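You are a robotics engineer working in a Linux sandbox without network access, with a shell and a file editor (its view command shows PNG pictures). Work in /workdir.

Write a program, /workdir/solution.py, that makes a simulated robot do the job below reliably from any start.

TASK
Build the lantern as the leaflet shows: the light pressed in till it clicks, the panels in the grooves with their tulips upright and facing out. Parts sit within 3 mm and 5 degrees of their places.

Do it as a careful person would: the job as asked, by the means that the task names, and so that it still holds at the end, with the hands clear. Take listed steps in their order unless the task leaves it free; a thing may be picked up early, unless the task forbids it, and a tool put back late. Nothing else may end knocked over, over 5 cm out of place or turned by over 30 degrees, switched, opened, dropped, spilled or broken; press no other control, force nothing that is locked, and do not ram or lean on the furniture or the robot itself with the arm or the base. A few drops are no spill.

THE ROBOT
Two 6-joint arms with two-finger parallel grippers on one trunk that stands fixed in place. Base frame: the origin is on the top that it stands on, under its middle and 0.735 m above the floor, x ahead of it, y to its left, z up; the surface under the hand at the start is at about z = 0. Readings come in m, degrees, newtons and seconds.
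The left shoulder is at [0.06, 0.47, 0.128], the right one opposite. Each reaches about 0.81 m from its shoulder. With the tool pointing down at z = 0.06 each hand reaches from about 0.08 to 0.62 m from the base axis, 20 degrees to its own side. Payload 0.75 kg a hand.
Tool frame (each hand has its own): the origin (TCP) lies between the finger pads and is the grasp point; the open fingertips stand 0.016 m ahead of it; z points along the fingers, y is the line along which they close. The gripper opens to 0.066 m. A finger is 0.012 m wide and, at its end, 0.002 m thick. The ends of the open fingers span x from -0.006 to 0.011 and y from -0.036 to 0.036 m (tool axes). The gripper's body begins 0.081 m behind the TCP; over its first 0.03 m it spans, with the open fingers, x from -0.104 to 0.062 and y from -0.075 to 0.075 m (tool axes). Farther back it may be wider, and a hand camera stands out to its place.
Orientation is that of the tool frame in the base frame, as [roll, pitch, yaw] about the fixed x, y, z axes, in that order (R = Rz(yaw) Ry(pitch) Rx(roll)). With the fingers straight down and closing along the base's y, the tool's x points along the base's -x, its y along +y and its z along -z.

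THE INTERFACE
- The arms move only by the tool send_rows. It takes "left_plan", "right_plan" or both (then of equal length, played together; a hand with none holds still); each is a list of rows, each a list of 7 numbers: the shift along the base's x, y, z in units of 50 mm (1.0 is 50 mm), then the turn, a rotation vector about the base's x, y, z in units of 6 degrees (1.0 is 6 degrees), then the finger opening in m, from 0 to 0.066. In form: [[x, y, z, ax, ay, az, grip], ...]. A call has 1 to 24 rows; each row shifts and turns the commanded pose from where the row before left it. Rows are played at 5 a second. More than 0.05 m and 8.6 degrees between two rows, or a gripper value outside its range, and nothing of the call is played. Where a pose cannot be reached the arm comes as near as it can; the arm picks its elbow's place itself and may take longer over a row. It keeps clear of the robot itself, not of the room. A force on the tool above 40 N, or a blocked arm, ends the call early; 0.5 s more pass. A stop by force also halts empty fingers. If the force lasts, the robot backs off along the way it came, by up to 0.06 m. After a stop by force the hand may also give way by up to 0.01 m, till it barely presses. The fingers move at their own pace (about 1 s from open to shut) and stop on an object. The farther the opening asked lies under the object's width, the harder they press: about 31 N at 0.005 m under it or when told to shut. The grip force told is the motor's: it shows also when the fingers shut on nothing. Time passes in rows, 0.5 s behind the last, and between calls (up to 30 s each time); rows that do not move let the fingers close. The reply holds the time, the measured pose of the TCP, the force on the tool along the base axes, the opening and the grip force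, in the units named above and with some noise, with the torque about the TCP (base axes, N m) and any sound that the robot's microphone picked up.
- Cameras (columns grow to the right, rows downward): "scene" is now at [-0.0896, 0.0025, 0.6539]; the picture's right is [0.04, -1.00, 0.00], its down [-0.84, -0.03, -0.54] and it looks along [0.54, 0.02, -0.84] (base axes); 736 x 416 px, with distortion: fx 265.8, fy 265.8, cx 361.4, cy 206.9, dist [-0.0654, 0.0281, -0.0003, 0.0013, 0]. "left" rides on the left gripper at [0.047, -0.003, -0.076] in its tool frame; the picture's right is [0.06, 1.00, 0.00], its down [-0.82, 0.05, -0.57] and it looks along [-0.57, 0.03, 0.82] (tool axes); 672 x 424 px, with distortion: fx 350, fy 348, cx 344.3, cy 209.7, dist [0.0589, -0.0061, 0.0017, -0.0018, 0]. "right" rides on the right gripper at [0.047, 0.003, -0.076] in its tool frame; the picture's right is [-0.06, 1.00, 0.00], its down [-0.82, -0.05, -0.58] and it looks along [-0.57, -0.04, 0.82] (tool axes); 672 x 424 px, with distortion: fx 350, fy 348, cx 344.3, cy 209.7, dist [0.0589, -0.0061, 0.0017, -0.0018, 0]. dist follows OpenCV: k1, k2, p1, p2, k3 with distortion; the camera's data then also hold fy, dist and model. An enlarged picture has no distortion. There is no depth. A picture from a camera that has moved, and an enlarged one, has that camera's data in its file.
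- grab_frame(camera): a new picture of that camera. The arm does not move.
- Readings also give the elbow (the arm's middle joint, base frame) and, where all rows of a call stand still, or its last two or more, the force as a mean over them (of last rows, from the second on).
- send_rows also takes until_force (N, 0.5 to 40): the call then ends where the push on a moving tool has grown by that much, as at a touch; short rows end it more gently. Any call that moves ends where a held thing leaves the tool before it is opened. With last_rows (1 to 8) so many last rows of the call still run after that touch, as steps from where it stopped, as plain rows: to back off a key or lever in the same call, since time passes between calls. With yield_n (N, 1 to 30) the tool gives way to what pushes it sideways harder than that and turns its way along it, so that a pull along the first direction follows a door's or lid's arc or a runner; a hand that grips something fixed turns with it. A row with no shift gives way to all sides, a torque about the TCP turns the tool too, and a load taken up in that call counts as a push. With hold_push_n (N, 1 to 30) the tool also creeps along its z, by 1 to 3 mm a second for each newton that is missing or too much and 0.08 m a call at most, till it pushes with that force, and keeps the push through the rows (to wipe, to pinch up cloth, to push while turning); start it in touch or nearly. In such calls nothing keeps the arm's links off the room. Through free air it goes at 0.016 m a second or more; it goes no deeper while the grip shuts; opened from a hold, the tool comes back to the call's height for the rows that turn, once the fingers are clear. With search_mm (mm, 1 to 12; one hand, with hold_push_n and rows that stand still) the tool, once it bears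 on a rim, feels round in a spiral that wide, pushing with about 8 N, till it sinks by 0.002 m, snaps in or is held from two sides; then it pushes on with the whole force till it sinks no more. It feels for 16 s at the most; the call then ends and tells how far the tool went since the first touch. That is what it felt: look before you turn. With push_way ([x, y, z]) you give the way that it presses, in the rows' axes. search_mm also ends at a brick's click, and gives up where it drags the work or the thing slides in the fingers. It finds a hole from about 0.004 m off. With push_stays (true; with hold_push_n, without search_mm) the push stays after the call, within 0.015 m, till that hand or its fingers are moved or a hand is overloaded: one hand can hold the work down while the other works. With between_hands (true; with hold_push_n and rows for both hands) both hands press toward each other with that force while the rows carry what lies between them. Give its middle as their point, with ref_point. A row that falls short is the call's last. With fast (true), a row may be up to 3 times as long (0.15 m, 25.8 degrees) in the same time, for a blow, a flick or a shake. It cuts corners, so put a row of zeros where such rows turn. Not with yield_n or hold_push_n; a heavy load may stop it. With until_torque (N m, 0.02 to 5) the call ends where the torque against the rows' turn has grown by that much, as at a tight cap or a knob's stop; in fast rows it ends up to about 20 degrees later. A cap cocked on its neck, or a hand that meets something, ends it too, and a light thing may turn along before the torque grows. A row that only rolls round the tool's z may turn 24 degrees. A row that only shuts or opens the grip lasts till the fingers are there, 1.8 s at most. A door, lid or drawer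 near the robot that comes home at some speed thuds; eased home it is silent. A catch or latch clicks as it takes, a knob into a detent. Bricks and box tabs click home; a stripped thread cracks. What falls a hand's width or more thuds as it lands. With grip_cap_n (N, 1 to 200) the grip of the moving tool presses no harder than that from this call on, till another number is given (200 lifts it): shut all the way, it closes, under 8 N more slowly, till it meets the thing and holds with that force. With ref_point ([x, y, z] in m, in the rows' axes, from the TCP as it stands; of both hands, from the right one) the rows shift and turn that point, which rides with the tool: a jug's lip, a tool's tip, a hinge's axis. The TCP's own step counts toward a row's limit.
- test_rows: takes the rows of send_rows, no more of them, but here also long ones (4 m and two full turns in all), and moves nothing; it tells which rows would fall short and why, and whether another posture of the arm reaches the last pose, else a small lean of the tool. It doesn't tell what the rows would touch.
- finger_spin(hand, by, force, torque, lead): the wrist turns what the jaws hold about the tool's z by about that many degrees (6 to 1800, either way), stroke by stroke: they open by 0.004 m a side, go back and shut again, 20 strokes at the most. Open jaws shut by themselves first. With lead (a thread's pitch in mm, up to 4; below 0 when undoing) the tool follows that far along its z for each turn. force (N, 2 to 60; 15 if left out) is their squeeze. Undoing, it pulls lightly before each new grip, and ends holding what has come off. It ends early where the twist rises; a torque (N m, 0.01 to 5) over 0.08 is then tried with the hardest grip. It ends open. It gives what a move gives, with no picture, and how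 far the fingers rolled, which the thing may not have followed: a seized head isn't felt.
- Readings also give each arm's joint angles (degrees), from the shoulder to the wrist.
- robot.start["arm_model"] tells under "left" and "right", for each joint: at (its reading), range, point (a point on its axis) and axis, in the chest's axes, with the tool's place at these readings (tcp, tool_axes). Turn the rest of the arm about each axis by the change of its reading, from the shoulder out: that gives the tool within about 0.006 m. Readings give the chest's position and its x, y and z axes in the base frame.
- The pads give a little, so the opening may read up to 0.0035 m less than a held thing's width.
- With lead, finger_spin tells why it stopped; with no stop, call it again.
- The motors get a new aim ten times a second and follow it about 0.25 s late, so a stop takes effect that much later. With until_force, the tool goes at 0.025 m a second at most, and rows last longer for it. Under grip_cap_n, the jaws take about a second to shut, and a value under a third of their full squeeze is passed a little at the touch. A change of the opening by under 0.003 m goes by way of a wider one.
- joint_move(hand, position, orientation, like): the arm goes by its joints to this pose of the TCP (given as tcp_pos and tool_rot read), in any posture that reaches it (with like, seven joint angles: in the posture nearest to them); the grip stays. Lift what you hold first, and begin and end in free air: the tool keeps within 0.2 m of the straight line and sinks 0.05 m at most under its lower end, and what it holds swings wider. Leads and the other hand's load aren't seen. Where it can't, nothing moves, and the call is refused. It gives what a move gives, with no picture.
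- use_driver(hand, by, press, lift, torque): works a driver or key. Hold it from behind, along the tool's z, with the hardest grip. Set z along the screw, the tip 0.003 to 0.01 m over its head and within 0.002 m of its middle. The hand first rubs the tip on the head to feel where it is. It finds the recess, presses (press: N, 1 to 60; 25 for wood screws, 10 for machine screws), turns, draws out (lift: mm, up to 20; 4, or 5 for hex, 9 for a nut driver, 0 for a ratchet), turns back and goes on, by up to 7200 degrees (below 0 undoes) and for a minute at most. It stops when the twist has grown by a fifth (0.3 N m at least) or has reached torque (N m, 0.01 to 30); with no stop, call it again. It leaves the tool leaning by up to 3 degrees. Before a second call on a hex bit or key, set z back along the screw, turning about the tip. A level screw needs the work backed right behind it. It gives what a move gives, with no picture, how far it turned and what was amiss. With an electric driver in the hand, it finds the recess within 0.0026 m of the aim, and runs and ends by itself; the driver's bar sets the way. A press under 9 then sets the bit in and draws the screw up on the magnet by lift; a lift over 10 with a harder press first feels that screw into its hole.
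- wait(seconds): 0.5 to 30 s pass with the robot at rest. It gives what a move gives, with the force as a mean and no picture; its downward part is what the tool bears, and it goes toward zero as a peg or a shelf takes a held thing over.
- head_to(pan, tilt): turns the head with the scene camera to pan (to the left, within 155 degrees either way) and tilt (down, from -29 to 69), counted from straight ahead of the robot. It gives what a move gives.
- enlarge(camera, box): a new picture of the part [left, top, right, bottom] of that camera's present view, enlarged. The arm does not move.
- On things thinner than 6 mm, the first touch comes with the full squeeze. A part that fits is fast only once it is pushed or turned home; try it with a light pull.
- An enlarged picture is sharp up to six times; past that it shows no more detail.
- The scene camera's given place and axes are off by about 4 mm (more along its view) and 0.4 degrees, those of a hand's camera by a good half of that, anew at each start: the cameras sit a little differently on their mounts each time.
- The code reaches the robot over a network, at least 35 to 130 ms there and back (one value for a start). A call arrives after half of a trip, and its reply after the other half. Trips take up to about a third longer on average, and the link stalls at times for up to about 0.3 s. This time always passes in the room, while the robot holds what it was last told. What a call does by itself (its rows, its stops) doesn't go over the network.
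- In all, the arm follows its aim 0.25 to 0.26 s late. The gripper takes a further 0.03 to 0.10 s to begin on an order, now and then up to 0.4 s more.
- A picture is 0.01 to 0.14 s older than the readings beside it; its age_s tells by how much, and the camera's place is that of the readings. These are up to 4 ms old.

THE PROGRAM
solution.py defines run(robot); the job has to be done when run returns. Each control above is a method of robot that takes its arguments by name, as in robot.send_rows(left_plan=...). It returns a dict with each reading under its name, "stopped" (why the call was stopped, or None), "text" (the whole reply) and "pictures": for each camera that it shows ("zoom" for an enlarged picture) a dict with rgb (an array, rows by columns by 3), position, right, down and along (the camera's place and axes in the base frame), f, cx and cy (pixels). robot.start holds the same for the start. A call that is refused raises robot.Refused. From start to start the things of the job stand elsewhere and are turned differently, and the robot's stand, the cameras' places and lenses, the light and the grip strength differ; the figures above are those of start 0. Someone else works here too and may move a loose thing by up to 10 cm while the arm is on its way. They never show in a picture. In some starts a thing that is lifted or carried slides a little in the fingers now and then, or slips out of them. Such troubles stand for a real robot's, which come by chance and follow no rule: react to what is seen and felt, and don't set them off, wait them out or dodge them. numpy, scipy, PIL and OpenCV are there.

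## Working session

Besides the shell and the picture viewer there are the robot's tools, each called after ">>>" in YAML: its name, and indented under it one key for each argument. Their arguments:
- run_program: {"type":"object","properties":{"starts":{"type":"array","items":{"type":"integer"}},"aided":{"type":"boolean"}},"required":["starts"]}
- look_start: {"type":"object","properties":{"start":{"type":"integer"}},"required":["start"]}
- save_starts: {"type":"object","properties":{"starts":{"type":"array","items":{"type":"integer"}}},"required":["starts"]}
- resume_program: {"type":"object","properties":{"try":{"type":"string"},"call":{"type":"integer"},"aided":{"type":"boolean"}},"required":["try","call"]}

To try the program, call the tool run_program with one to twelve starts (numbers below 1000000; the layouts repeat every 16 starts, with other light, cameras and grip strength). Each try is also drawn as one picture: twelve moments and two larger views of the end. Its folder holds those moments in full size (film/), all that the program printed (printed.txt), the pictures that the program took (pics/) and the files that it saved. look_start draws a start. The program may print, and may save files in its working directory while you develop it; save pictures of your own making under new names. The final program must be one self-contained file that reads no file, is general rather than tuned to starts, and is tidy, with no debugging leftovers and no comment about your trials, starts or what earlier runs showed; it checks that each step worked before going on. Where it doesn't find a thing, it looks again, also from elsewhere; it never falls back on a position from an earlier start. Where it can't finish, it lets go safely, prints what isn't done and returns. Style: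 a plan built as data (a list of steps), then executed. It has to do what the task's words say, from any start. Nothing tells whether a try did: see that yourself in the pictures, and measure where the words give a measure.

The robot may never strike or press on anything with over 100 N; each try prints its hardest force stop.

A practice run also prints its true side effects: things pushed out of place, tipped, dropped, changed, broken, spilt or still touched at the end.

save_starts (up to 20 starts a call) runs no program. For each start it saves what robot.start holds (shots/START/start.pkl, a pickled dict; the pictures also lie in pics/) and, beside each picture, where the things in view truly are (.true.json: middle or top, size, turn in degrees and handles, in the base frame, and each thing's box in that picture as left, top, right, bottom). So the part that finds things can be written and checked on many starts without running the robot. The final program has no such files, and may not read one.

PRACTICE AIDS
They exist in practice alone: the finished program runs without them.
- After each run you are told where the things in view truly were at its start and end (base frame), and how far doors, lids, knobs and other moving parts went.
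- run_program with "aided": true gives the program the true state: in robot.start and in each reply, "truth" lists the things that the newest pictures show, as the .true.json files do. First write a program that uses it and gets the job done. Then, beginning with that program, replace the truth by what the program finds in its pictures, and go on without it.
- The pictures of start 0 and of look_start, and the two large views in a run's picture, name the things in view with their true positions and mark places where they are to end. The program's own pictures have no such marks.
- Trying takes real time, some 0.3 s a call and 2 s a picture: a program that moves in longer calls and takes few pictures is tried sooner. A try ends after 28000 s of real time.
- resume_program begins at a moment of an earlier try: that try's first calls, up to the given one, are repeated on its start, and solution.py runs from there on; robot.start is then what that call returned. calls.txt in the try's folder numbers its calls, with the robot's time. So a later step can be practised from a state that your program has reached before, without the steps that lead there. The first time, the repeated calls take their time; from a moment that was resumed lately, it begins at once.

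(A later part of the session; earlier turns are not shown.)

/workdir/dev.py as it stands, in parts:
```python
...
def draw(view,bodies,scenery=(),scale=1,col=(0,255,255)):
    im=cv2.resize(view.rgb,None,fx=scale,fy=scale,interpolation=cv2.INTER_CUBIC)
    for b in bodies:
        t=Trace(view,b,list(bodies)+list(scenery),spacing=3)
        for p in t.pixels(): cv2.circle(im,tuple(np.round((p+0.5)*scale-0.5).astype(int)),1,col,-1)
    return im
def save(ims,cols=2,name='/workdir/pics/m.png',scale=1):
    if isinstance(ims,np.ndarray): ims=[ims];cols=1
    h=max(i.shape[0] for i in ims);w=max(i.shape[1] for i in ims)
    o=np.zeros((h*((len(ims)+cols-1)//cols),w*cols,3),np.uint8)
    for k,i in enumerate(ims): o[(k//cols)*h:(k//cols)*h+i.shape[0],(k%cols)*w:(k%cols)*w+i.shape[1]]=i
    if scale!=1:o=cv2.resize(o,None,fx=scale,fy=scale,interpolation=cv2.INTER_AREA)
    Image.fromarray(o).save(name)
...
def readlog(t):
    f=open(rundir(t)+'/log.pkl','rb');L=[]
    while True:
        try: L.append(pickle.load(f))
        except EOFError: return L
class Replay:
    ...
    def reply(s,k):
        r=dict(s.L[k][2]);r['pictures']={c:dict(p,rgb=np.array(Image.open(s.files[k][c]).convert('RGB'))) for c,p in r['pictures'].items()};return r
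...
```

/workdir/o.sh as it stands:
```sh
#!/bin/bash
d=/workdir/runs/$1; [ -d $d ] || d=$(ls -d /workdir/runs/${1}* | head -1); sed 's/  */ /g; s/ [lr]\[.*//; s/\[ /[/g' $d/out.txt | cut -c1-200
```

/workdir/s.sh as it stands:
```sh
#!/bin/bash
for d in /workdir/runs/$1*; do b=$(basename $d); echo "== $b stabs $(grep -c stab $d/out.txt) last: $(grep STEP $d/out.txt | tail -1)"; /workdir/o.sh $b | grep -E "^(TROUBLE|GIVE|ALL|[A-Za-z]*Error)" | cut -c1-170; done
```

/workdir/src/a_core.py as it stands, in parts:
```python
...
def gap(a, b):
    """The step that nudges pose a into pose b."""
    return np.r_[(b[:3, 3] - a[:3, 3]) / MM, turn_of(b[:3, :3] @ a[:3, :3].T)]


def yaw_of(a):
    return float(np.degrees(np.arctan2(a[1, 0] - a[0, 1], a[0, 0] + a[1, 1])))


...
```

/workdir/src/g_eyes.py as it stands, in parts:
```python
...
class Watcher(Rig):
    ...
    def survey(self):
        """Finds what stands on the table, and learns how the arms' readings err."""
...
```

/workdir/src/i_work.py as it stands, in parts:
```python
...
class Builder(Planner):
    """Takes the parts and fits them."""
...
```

```bash
cd /workdir; ./s.sh 028; ./o.sh 028_start143 | head -60; ./o.sh 028_start129 | head -50
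```

```text
== 028_start129 stabs 0 last: STEP lay the light in its recess
TROUBLE 54 find the parts the right arm was stopped: out of reach
TROUBLE 122 lay the light in its recess the light is no longer where it was
TROUBLE 166 lay the light in its recess the light is no longer where it was
TROUBLE 191 lay the light in its recess the light is no longer where it was
TROUBLE 216 lay the light in its recess the light is no longer where it was
TROUBLE 249 lay the light in its recess the light is no longer where it was
TROUBLE 274 lay the light in its recess the light is no longer where it was
GIVE UP
== 028_start131 stabs 12 last: STEP check the lantern
ALL DONE
== 028_start133 stabs 12 last: STEP check the lantern
ALL DONE
== 028_start134 stabs 12 last: STEP check the lantern
ALL DONE
== 028_start136 stabs 14 last: STEP check the lantern
ALL DONE
== 028_start138 stabs 11 last: STEP check the lantern
TROUBLE 86 find the parts the light is nowhere to be seen
ALL DONE
== 028_start140 stabs 15 last: STEP check the lantern
ALL DONE
== 028_start143 stabs 0 last: STEP find the parts
TROUBLE 49 find the parts the right arm was stopped: out of reach
TROUBLE 56 find the parts the plinth is not clearly seen
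TROUBLE 60 find the parts the plinth is not clearly seen
TROUBLE 63 find the parts the plinth is not clearly seen
TROUBLE 66 find the parts the plinth is not clearly seen
TROUBLE 75 find the parts the right arm was stopped: out of reach
GIVE UP
STEP find the parts
 route 1 2 23 [23. 23.]
 route 1 2 32 [23. 23.]
 obs 20 frame 0.95 [0.3 0.3 -0.8 0. -0.2 -0.1] 0.4s
 obs 21 lid 0.92 [-1.6 1.1 1.8 0.4 -0.2 -0.2] 0.3s
 obs 22 light 0.92 [2.8 -2.2 -8.9 12.4 3.4 -0. ] 0.2s
 route 1 2 37 [23. 23.]
 route 1 2 20 [23. 23.]
 route 1 2 34 [23. 23.]
 route 1 2 22 [23. 23.]
 obs 31 post 0.81 [0.1 0.1 0.1 0.4 0.1 -90.2] post 0.77 [0.1 0.2 0.1 -0.1 -0.4 179.7] post 0.89 [0.4 0.4 -0.1 0.2 -0.1 -0.2] post 0.89 [0.2 0.3 -0. 0.1 0. -0.8] 1.0s
 obs 32 post 0.89 [-0.1 -0. 0.6 0.1 -0.1 -0.1] post 0.90 [0.3 0.2 -0.1 0.1 -0.1 0. ] post 0.89 [0. 0.1 -0. 0. -0. 0. ] post 0.89 [0.1 0.1 -0.1 0. -0. -0.1] 1.0s
 route 26 3 50 [23. 23.]
 route 1 2 13 [23. 23.]
 route 1 2 22 [23. 23.]
 route 1 2 25 [23. 23.]
 obs 41 panel 0.46 [0. 0. 0. 0. 0. 0.] panel 0.00 [0. 0. 0. 0. 0. 0.] panel 0.00 [0. 0. 0. 0. 0. 0.] panel 0.00 [0. 0. 0. 0. 0. 0.] 1.0s
 obs 42 panel 0.54 [0. 0. 0. 0. 0. 0.] panel 0.00 [0. 0. 0. 0. 0. 0.] panel 0.00 [0. 0. 0. 0. 0. 0.] panel 0.00 [0. 0. 0. 0. 0. 0.] 0.9s
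 route 1 2 14 [23. 23.]
 obs 46 lid 0.52 [0. 0. 0. 0. 0. 0.]
 route 12 3 74 [23. 23.]
TROUBLE 49 find the parts the right arm was stopped: out of reach
state 49 353 MB
 route 30 3 86 [23. 23.]
 obs 54 plinth 0.51 [0. 0. 0. 0. 0. 0.] 0.5s
 obs 56 plinth 0.42 [0. 0. 0. 0. 0. 0.] 0.5s
TROUBLE 56 find the parts the plinth is not clearly seen
state 56 353 MB
 route 1 2 7 [23. 23.]
 obs 58 plinth 0.47 [0. 0. 0. 0. 0. 0.] 0.5s
 obs 60 plinth 0.47 [0. 0. 0. 0. 0. 0.] 0.4s
TROUBLE 60 find the parts the plinth is not clearly seen
state 60 353 MB
 obs 61 plinth 0.42 [0. 0. 0. 0. 0. 0.] 0.5s
 obs 63 plinth 0.54 [0. 0. 0. 0. 0. 0.] 0.5s
TROUBLE 63 find the parts the plinth is not clearly seen
state 63 353 MB
 obs 64 plinth 0.54 [0. 0. 0. 0. 0. 0.] 0.5s
 obs 66 plinth 0.40 [0. 0. 0. 0. 0. 0.] 0.4s
TROUBLE 66 find the parts the plinth is not clearly seen
state 66 353 MB
 obs 67 plinth 0.40 [0. 0. 0. 0. 0. 0.] 0.4s
 obs 69 plinth 0.57 [2.3 -0.5 0. -0. -0. 0.1] 0.4s
 obs 70 post board 0.61 [0.2 -0.1 -0. -0. -0. -0. ] 0.5s
 obs 71 panel board 0.63 [0.5 1.1 -0. 0. -0. -3. ] 0.3s
 obs 72 light 0.93 [0.8 -0.8 -1.8 0. -0. 0. ] 0.2s
 route 33 3 86 [23. 23.]
TROUBLE 75 find the parts the right arm was stopped: out of reach
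GIVE UP
 route 32 3 84 [23. 23.]
STEP find the parts
 route 1 2 19 [23. 23.]
 route 1 2 31 [23. 23.]
 obs 17 frame 0.95 [-0.2 -0.2 -0.2 0.1 -0. -0. ] 0.4s
 obs 18 lid 0.92 [0.5 -1.4 -1.4 -0.3 -0.4 0.1] 0.3s
 route 1 2 39 [23. 23.]
 route 1 2 22 [23. 23.]
 route 1 2 29 [23. 23.]
 route 1 2 29 [23. 23.]
 obs 27 post 0.78 [0.3 -0.1 -0. 0.2 0.1 -89.7] post 0.71 [0.4 0.2 -0.1 -0.3 -0.3 179.8] post 0.83 [0.2 0.3 0. 0.1 -0.1 -0.2] post 0.85 [0.2 0.5 0.1 0.1 -0.1 -0.2] 1.5s
 obs 28 post 0.88 [0. 0. -0. 0. -0. 0.1] post 0.86 [0.2 0.1 -0.2 0. -0. 0.1] post 0.83 [0. 0. 0. 0. -0. 0.] post 0.85 [0.1 0.1 0. 0.1 -0. -0. ] 0.7s
 route 1 2 40 [23. 22.]
 route 1 2 18 [21. 23.]
 route 1 2 21 [23. 23.]
 route 1 2 21 [23. 23.]
 obs 37 panel 0.76 [-0.2 0.6 -0.3 -0.1 -1.3 -0.5] panel 0.88 [0. -0.1 0.1 0. -0.3 -0.1] panel 0.88 [0. -0.3 0.1 0. -0.3 -0. ] panel 0.89 [-0.1 -0.2 -0.2 -0. -0.1 -0.2] 1.1s
 obs 38 panel 0.78 [-0.1 -0.3 -0. -0. 0.2 -0.2] panel 0.90 [-0. -0.3 -0.4 -0.1 0.1 -0. ] panel 0.88 [0.2 -0.1 0.3 0.1 -0.1 -0. ] panel 0.86 [-0.5 -0.3 -0.2 -0.1 0.3 -0.1] 1.0s
 route 1 2 28 [23. 23.]
 obs 42 lid 0.91 [-1.1 1.2 1.7 0.2 -0.1 -0. ]
 route 1 2 28 [23. 23.]
 route 1 2 24 [23. 23.]
 route 1 2 10 [23. 22.]
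 route 1 2 19 [22. 23.]
 route 13 3 93 [23. 23.]
TROUBLE 54 find the parts the right arm was stopped: out of reach
state 54 457 MB
 route 8 3 64 [23. 23.]
 obs 59 plinth 0.92 [-0.2 -0.1 0. -0. -0. 0. ] 0.2s
 obs 60 post board 0.63 [0. -0.1 -0. -0. 0. -0.1] 0.5s
 obs 61 panel board 0.66 [0.1 0.1 -0. 0. 0. -0.1] 0.5s
 obs 62 post 0.92 [-0.1 -0. -0.2 -0. 0.1 -0.2] 0.2s
 obs 63 post 0.92 [-0.1 -0. -0.2 -0. 0.1 0.1] 0.2s
 obs 64 post 0.86 [0. 0. -0.1 0. 0. -0.3] 0.2s
 obs 65 post 0.85 [0. 0. -0.2 -0. 0. -0.4] 0.1s
 obs 66 panel 0.98 [0.4 -0.4 0.4 0.3 0.7 0.6] 0.3s
 obs 67 panel 0.96 [0. 0.1 -0.1 0.3 0. 0.1] 0.4s
 obs 68 panel 0.95 [-0.5 0.1 -0.3 0.3 0.2 0.2] 0.3s
 obs 69 panel 0.93 [0.4 -0.1 0.3 0.3 -0.3 0.3] 0.3s
 obs 70 frame 0.95 [-0. -0. 0. 0. 0. -0.] 0.3s
 obs 71 lid 0.92 [0.2 -0.1 -0.2 -0. 0.1 0. ] 0.2s
 route 1 2 7 [23. 23.]
 route 1 2 24 [23. 23.]
 route 1 2 10 [23. 22.]
 route 1 2 19 [23. 23.]
 route 13 3 93 [23. 23.]
 route 32 3 93 [23. 23.]
 route 285 1 0 [23. 23.]
 route 1 2 27 [23. 22.]
 route 1 2 36 [23. 23.]
 route 1 2 25 [23. 23.]
```

```bash
cd /workdir && cat t26.py; sed -n 21,200p dev.py; ./o.sh 028_start138 | head -70
```

```text
from dev import *
t=sys.argv[1];L=readlog(t)
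for k in range(int(sys.argv[2]),int(sys.argv[3])):
    name,kw,r=L[k]
    if name!='send_rows': continue
    s='left' if 'left_plan' in kw else 'right'
    if len(sys.argv)>4 and s[0]!=sys.argv[4]: continue
    print(k,s[0],len(kw[s+'_plan']),r['t'],r[s+'_tcp_pos'],r[s+'_opening'],r[s+'_force'],r['stopped'] or '',*[l for l in r['text'].splitlines() if l.startswith('heard')])
def told(r,h): return pose(r[h+'_tcp_pos'],Rotation.from_euler('xyz',r[h+'_tool_rot'],degrees=True).as_matrix())
def fit_params(make,p0,pd,groups,scenery=(),sig=(4,3,2,1.2,0.9,0.9),priors=None):
    """groups: (views, body)"""
    p=np.array(p0,float);n=len(p);pri=priors or [b.where for _,b in groups]
    for s in sig:
      for it in range(2):
        N=n+6*len(groups);H=np.zeros((N,N));g=np.zeros(N)
        H[:n,:n]=np.diag(1/np.array(pd,float)**2);g[:n]=H[:n,:n]@(np.array(p0)-p)
        sh=make(*p);alt=[make(*(p+1e-5*e)) for e in np.eye(n)]
        for i,(vs,b) in enumerate(groups):
            b.shape=sh;w=b.where
            sl=slice(n+6*i,n+6*i+6);P=np.linalg.inv(b.doubt);H[sl,sl]+=P;g[sl]+=P@gap(w,pri[i])
            for v in vs:
                t=Trace(v,b,scenery,spacing=3)
                if len(t)<3: continue
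                t.feel(int(2.5*s)+1);off,wt=t.residuals(s)
                J=np.zeros((len(t),N));J[:,sl]=t.slopes(w[:3,3])
                mid=apply(w,sh.corners().mean(0)) if len(sh.solids) else w[:3,3]
                eye=apply(inverse(w),v.place[:3,3]);step=3*norm(mid-v.place[:3,3])/v.focal[0]
                allp=sh.edge_points(eye,step)[0]
                idx=[np.argmin(((allp-q)**2).sum(1)) for q in t.points]
                for k in range(n):
                    a=alt[k].edge_points(eye,step)[0]
                    if len(a)==len(allp): J[:,k]=((v.project(apply(w,a[idx]))-t.origin)*t.normal).sum(1)/1e-5
                wt=wt/s**2/np.sqrt(np.bincount(t.numbers)[t.numbers])
                H+=J.T@(J*wt[:,None]);g+=J.T@(off*wt)
        d=np.linalg.solve(H,g);p+=d[:n]
        for i,(_,b) in enumerate(groups): b.where=nudged(b.where,d[n+6*i:n+6*i+6])
    return p,np.sqrt(np.diag(np.linalg.inv(H)))[:n]
def truth(s):
    T={}
    for c in('scene','left','right'):
        for x in json.load(open(f'/workdir/shots/{s%16}/pics/000_{c}.true.json'))['things']:
            L=T.setdefault(x['name'],[])
            if all(y['centre']!=x['centre'] for y in L): L.append(x)
    return T
exec(open('/workdir/devrun.py').read())
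def P(*a): print(*[round(float(x),2) if isinstance(x,(float,np.floating)) else x for x in a],flush=True)
def rundir(t): return sorted(glob.glob(f'/workdir/runs/{t}*'),key=len)[0]
def readlog(t):
    f=open(rundir(t)+'/log.pkl','rb');L=[]
    while True:
        try: L.append(pickle.load(f))
        except EOFError: return L
class Replay:
    class Refused(Exception): pass
    def __init__(s,t):
        s.d=rundir(t);s.L=readlog(t);s.n=0;s.files={};fs=[f for f in sorted(glob.glob(s.d+'/pics/*.png'),key=lambda f:int(f.split('/')[-1].split('_')[0]))]
        first=fs[0].split('/')[-1].split('_')[0];s.files[0]={c:f'{s.d}/pics/{first}_{c}.png' for c in s.L[0][2]['pictures']}
        fs=[f for f in fs if f not in s.files[0].values()]
        for k,(n,kw,r) in enumerate(s.L):
            if k and r['pictures']: s.files[k]={c:fs.pop(0) for c in r['pictures']}
        s.start=s.reply(0)
    def reply(s,k):
        r=dict(s.L[k][2]);r['pictures']={c:dict(p,rgb=np.array(Image.open(s.files[k][c]).convert('RGB'))) for c,p in r['pictures'].items()};return r
    def __getattr__(s,name):
        def f(**kw):
            s.n+=1
            if s.n>=len(s.L) or (s.L[s.n][0]!=name and not {name,s.L[s.n][0]}<={'enlarge','grab_frame'}): raise SystemExit(f'diverged at {s.n}: {name}')
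            return s.reply(s.n)
        return f
class Fake0:
    def __init__(s): s.n=0
def state(t,n): return undump(open(f'{rundir(t)}/state_{n}.pkl','rb').read(),Fake0())
def pics(t,pat='*'): return sorted(glob.glob(f'{rundir(t)}/pics/{pat}.png'),key=lambda f:int(f.split('/')[-1].split('_')[0]))
STEP find the parts
 route 1 2 22 [23. 23.]
 route 1 2 28 [23. 23.]
 obs 17 frame 0.94 [-1.6 -0.9 1.7 -0.3 0. -0.1] 0.4s
 obs 18 lid 0.88 [-1.8 1.3 1.4 -0.9 0.1 -0.3] 0.4s
 route 1 2 34 [23. 23.]
 route 3 3 26 [23. 23.]
 route 1 2 29 [23. 23.]
 route 1 2 24 [23. 23.]
 obs 27 post 0.81 [-0.4 -0.4 0.2 0. 0.1 -90.3] post 0.76 [-0.1 -0.3 0.2 -0.1 -0.1 179.3] post 0.88 [0. -0.1 -0.2 0. 0. -0.6] post 0.88 [0.3 0.1 -0.2 0.1 0. -0.4] 1.3s
 obs 28 post 0.90 [-0. -0.1 0.2 -0. -0. 0.1] post 0.84 [-0. -0.1 0.1 -0. -0. 0. ] post 0.88 [-0. -0. 0. 0. 0. -0.] post 0.89 [0. 0. -0.1 0. 0. -0. ] 0.9s
 route 1 2 25 [23. 23.]
 route 1 2 14 [23. 23.]
 route 1 2 22 [23. 23.]
 route 1 2 16 [23. 23.]
 obs 36 panel 0.87 [-0.2 -0.4 -0.3 -0.1 -1.4 0.1] panel 0.80 [-0.5 -0.2 -0.1 -0.1 -1.4 0.1] panel 0.81 [-0.5 -0.2 -0.2 -0.1 -1.3 -0.1] panel 0.85 [-0.3 0.7 -0. -0.1 -1.4 -0.2] 1.0s
 obs 37 panel 0.88 [-0.1 -0.2 -0.5 -0.1 0.2 -0. ] panel 0.80 [-0.2 -0.3 -0.3 -0.2 0.2 -0. ] panel 0.82 [-0.5 -0. -0.2 -0.1 0.3 -0. ] panel 0.87 [-0.2 -0.2 0.2 -0.1 -0.1 -0.3] 0.7s
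 route 1 2 24 [23. 23.]
 obs 41 lid 0.76 [1.8 1.3 1.3 0.3 0.1 -0. ]
 route 1 2 24 [23. 23.]
 route 1 2 21 [23. 23.]
 route 1 2 11 [23. 23.]
 route 3 3 21 [23. 23.]
 route 1 2 23 [23. 23.]
 route 1 2 27 [23. 23.]
 route 1 2 32 [23. 23.]
 route 1 2 31 [23. 23.]
 route 1 2 20 [23. 23.]
 route 1 2 42 [23. 23.]
 obs 65 light 0.76 [0.6 3.5 6.5 -19.8 15.1 -0. ]
 route 1 2 50 [23. 23.]
 obs 70 light 0.33 [0. 0. 0. 0. 0. 0.]
 route 1 2 17 [23. 23.]
 route 1 2 9 [23. 23.]
 route 25 3 89 [23. 23.]
 route 145 3 93 [23. 23.]
 route 1 2 23 [23. 23.]
TROUBLE 86 find the parts the light is nowhere to be seen
state 86 478 MB
 route 1 2 21 [23. 23.]
 obs 88 plinth 0.93 [-0.6 0.1 -0. -0. -0. -0.2] 0.1s
 obs 89 post board 0.64 [-0.2 -0. -0. 0. -0. 0. ] 0.6s
 obs 90 panel board 0.74 [-4.1 1.1 -0. -0. 0. -0.1] 0.5s
 obs 91 post 0.90 [0.1 0.1 -0.1 0. -0. -0.2] 0.2s
 obs 92 post 0.92 [-0.1 0.1 -0.1 0. 0. 0.2] 0.2s
 obs 93 post 0.86 [0.1 0.1 -0.1 0.1 -0. -0.3] 0.2s
 obs 94 post 0.86 [0. 0.1 -0.1 -0. 0. -0.3] 0.2s
 obs 95 panel 0.77 [0.5 0.5 -0.1 -0.1 0.2 -0. ] 0.3s
 obs 96 panel 0.76 [0.4 0.4 -0.2 0. 0.3 0.3] 0.3s
 obs 97 panel 0.76 [0.4 0.5 -0.3 0.1 0.3 0.5] 0.3s
 obs 98 panel 0.75 [-0.7 0.1 -0.2 0.2 0.9 0.9] 0.3s
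 obs 99 frame 0.94 [-0. -0. 0. 0. 0. -0.] 0.3s
 obs 100 lid 0.88 [0.7 -0.6 0.8 -0.1 0.1 0.1] 0.1s
 route 1 2 21 [23. 23.]
 route 1 2 12 [23. 23.]
 obs 108 light 0.87 [-1. -0.2 2.4 0.1 1.2 -0. ]
 route 1 2 13 [23. 23.]
 obs 112 light 0.74 [-0.8 1.1 1. 0.3 0.2 -0. ]
state 112 478 MB
STEP lay the light in its recess
take light right 1.71 [13. -6. 137. -4. 49. 56.] [59. 29. 83. -4. 68. 13.]
 route 1 2 16 [23. 13.]
 obs 117 light 0.89 [0.4 -0.5 -0.4 -0.1 -0.1 -0. ]
 trim 119 [-0.1 0.2 0.6] -> [-0.1 0.2 0.6] [0.1 -0. -0.1] 0
 obs 123 light 0.83 [-0.4 -0.1 0.2 0.2 -0.1 -0. ]
 route 1 2 7 [9. 19.]
 route 18 3 46 [17. 23.]
 route 1 2 34 [23. 23.]
 obs 128 plinth 0.94 [-0.3 0. 0. -0. -0. -0.1] 0.2s
 obs 132 light 0.73 [1.5 0.6 0.1 0.2 0.1 0. ]
```

```bash
cd /workdir && ./o.sh 028_start129 | grep -v route | sed -n 24,200p | grep -E "light|TROU"; cat > t38.py <<'EOF'
from dev import *
for t,ks in (('028_start143',(48,49,74,75)),('028_start129',(53,54))):
    L=readlog(t)
    for k in ks:
        n,kw,r=L[k];print(t,k,n,len(kw.get('right_plan',[])),L[k-1][2].get('right_joint angles'),r['right_joint angles'],r['right_tcp_pos']);print('   ',[l for l in r['text'].splitlines() if 'reach' in l or 'row' in l])
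EOF
python3 t38.py; cat rep.py
```

```text
 obs 113 light 0.66 [-0.6 -0.1 -1.2 -0.4 0.1 0. ]
 obs 117 light 0.63 [6.7 10.7 12.4 -7.7 11.9 0. ]
STEP lay the light in its recess
take light right 3.18 [27. 50. 54. 1. 113. 146.] [70. 34. 74. 2. 79. 9.]
 obs 122 light 0.17 [0. 0. 0. 0. 0. 0.]
TROUBLE 122 lay the light in its recess the light is no longer where it was
 obs 128 light 0.04 [0. 0. 0. 0. 0. 0.] 0.2s
 obs 132 light 0.55 [1.3 3.7 0.9 -1.3 2.1 -0. ]
take light right 3.87 [27. 48. 56. 1. 110. 156.] [69. 37. 69. 4. 85. 17.]
 obs 166 light 0.23 [0. 0. 0. 0. 0. 0.]
TROUBLE 166 lay the light in its recess the light is no longer where it was
 obs 172 light 0.07 [0. 0. 0. 0. 0. 0.] 0.2s
 obs 176 light 0.56 [-0.5 1.8 -0.2 -0.1 0.2 -0. ]
take light right 4.09 [28. 48. 56. -0. 109. 166.] [68. 37. 70. 6. 84. 26.]
 obs 191 light 0.19 [0. 0. 0. 0. 0. 0.]
TROUBLE 191 lay the light in its recess the light is no longer where it was
 obs 197 light 0.04 [0. 0. 0. 0. 0. 0.] 0.3s
 obs 201 light 0.59 [-2.5 1.3 1.1 0.1 -0.1 0. ]
take light right 4.52 [24. 47. 57. 8. 109. 132.] [66. 39. 67. 11. 88. 33.]
 obs 216 light 0.18 [0. 0. 0. 0. 0. 0.]
TROUBLE 216 lay the light in its recess the light is no longer where it was
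 obs 222 light 0.01 [0. 0. 0. 0. 0. 0.] 0.2s
 obs 226 light 0.58 [-1.2 1.6 0.9 -0.3 0.2 0. ]
take light right 4.58 [24. 50. 54. 10. 113. 123.] [67. 40. 64. 8. 90. 25.]
 obs 249 light 0.20 [0. 0. 0. 0. 0. 0.]
TROUBLE 249 lay the light in its recess the light is no longer where it was
 obs 255 light 0.04 [0. 0. 0. 0. 0. 0.] 0.2s
 obs 259 light 0.59 [-0.3 -0.1 0.5 0.2 -0.2 -0. ]
take light right 4.75 [32. 43. 64. -6. 102. -163.] [69. 42. 62. 5. 93. 12.]
 obs 274 light 0.27 [0. 0. 0. 0. 0. 0.]
TROUBLE 274 lay the light in its recess the light is no longer where it was
028_start143 48 send_rows 24 [81.9, -9.2, 0.0, 109.0, -13.7, 106.1, 66.4] [141.3, -10.9, 0.0, 120.0, -28.3, 108.5, 131.9] [-0.017, -0.293, 0.1989]
    []
028_start143 49 send_rows 13 [141.3, -10.9, 0.0, 120.0, -28.3, 108.5, 131.9] [153.6, -4.9, 0.0, 138.1, -25.5, 90.3, 154.2] [-0.0165, -0.336, 0.0958]
    ["right hand out of reach, approached as far as the arm can: row 10 (row 10: the arm would meet the robot's body; short by 0.004 m and 0.0 degrees)"]
028_start143 74 send_rows 24 [46.8, -10.7, 0.0, 87.0, -7.2, 107.5, 43.5] [106.5, -6.9, 0.0, 116.4, -17.1, 96.9, 106.2] [0.0537, -0.2423, 0.1625]
    []
028_start143 75 send_rows 22 [106.5, -6.9, 0.0, 116.4, -17.1, 96.9, 106.2] [150.1, -4.5, 0.0, 138.3, -24.4, 88.8, 151.9] [-0.0112, -0.3339, 0.0901]
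    ["right hand out of reach, approached as far as the arm can: row 19 (row 19: the arm would meet the robot's body; short by 0.004 m and 1.0 degrees)"]
028_start129 53 send_rows 24 [-1.2, -35.4, 0.0, 119.1, 1.8, 102.3, -32.4] [-61.2, -54.7, 0.0, 124.6, 3.2, 107.1, -63.8] [0.1087, -0.5365, 0.2538]
    []
028_start129 54 send_rows 24 [-61.2, -54.7, 0.0, 124.6, 3.2, 107.1, -63.8] [-106.3, -69.0, 0.0, 129.0, 4.3, 110.7, -87.8] [0.0644, -0.5059, 0.2446]
    ["right hand out of reach, approached as far as the arm can: row 19 (row 19: the arm can't take that pose from this posture; short by 0.004 m and 1.0 degrees)"]
# replay a run's own solution.py offline: ns,R=load('012'); patch; ns['run'](R)
import dev,os
def load(t,current=False):
    R=dev.Replay(t);ns={'__name__':'sol'};src=open(R.d+'/solution.py').read()
    exec(compile(src,R.d+'/solution.py','exec'),ns);ns['P']=lambda *a:None;ns['check']=lambda rig:None
    return ns,R
```

```bash
cd /workdir && cat > t39.py <<'EOF'
from dev import *
r=Replay(sys.argv[1]);b=Builder(r)
ov=Builder.overlaps
def o2(s,body):
    x=ov(s,body);print('overlap',body.name,body.where[:3,3].round(3)*1000,round(yaw_of(body.where),1),x);return x
Builder.overlaps=o2
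lv=Builder.level_scene_camera
def l2(s,v):
    h=s.head.where;print([(x.name,(x.where[:3,3]*1000).round(),round(yaw_of(x.where),1)) for x in s.things]);lv(s,v);print('head',gap(h,s.head.where));print([(x.name,(x.where[:3,3]*1000).round(),round(yaw_of(x.where),1)) for x in s.things])
    save([draw(x,s.things[1:]) for x in v],2,scale=.7)
    raise SystemExit
Builder.level_scene_camera=l2
b.survey()
EOF
python3 t39.py 028_start143
```

```text
  route 1 2 23 [23. 23.]
  route 1 2 32 [23. 23.]
overlap leaflet [544. -29.   0.] -0.5 False
overlap leaflet [540. -52. -11.] 6.0 False
overlap leaflet [537. -16.  -9.] -5.1 False
overlap leaflet [233. -68.   2.] -1.7 False
overlap plinth [170. -77.  36.] 0.2 False
overlap plinth [ 298. -193.   40.] -4.4 True
overlap plinth [191. -78.  34.] 0.1 False
overlap post board [372. 304.  -2.] 0.1 False
overlap post board [373. 243.  -7.] 0.5 False
overlap post board [372. 240.  -0.] 0.1 False
overlap panel board [ 372. -269.   -3.] -4.5 True
overlap panel board [406. -53.   9.] -1.8 True
overlap panel board [ 374. -153.   -1.] -2.0 True
overlap panel board [ 387. -136.   -1.] 7.0 True
overlap panel board [ 372. -269.   -3.] -4.5 True
overlap panel board [ 385. -149.  -11.] -0.3 False
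[('leaflet', array([233., -68.,   2.]), -1.7), ('plinth', array([191., -78.,  34.]), 0.1), ('post board', array([372., 304.,  -2.]), 0.1), ('panel board', array([ 385., -149.,  -11.]), -0.3)]
head [ 1.51 -0.64  1.92  0.24  0.19  0.01]
[('leaflet', array([233., -68.,   2.]), -1.7), ('plinth', array([193., -75.,  28.]), 0.3), ('post board', array([371., 306.,  -0.]), 0.1), ('panel board', array([ 378., -150.,   -0.]), -1.5)]
```

```bash
cd /workdir && ls runs/028_start143/pics | head -30 | tr '\n' ' '; ls runs | wc -l; ls runs | sed 's/_.*//' | uniq -c | tr '\n' ' '; cat > t40.py <<'EOF'
from dev import *
ims=[]
for t in ('028_start143','028_start129','028_start138','028_start136'):
    r=Replay(t);k=[k for k,l in enumerate(r.L) if l[0]=='grab_frame'][0];ims.append(r.reply(k)['pictures']['scene']['rgb'])
save(ims)
EOF
python3 t40.py
```

```text
000_left.json 000_left.png 000_right.json 000_right.png 000_scene.json 000_scene.png 009_scene.json 009_scene.png 010_left.json 010_left.png 011_right.json 011_right.png 012_zoom.json 012_zoom.png 013_zoom.json 013_zoom.png 014_scene.json 014_scene.png 015_zoom.json 015_zoom.png 016_zoom.json 016_zoom.png 017_zoom.json 017_zoom.png 019_zoom.json 019_zoom.png 020_zoom.json 020_zoom.png 021_zoom.json 021_zoom.png 84
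      1 002       1 003       1 004       1 005       1 006       1 007      12 008       4 009       1 010       1 011       1 012       1 013       1 014       1 015       1 016       1 017       1 018       1 019       4 020       8 021       1 022       8 023       1 024       8 025       8 026       6 027       8 028 
```

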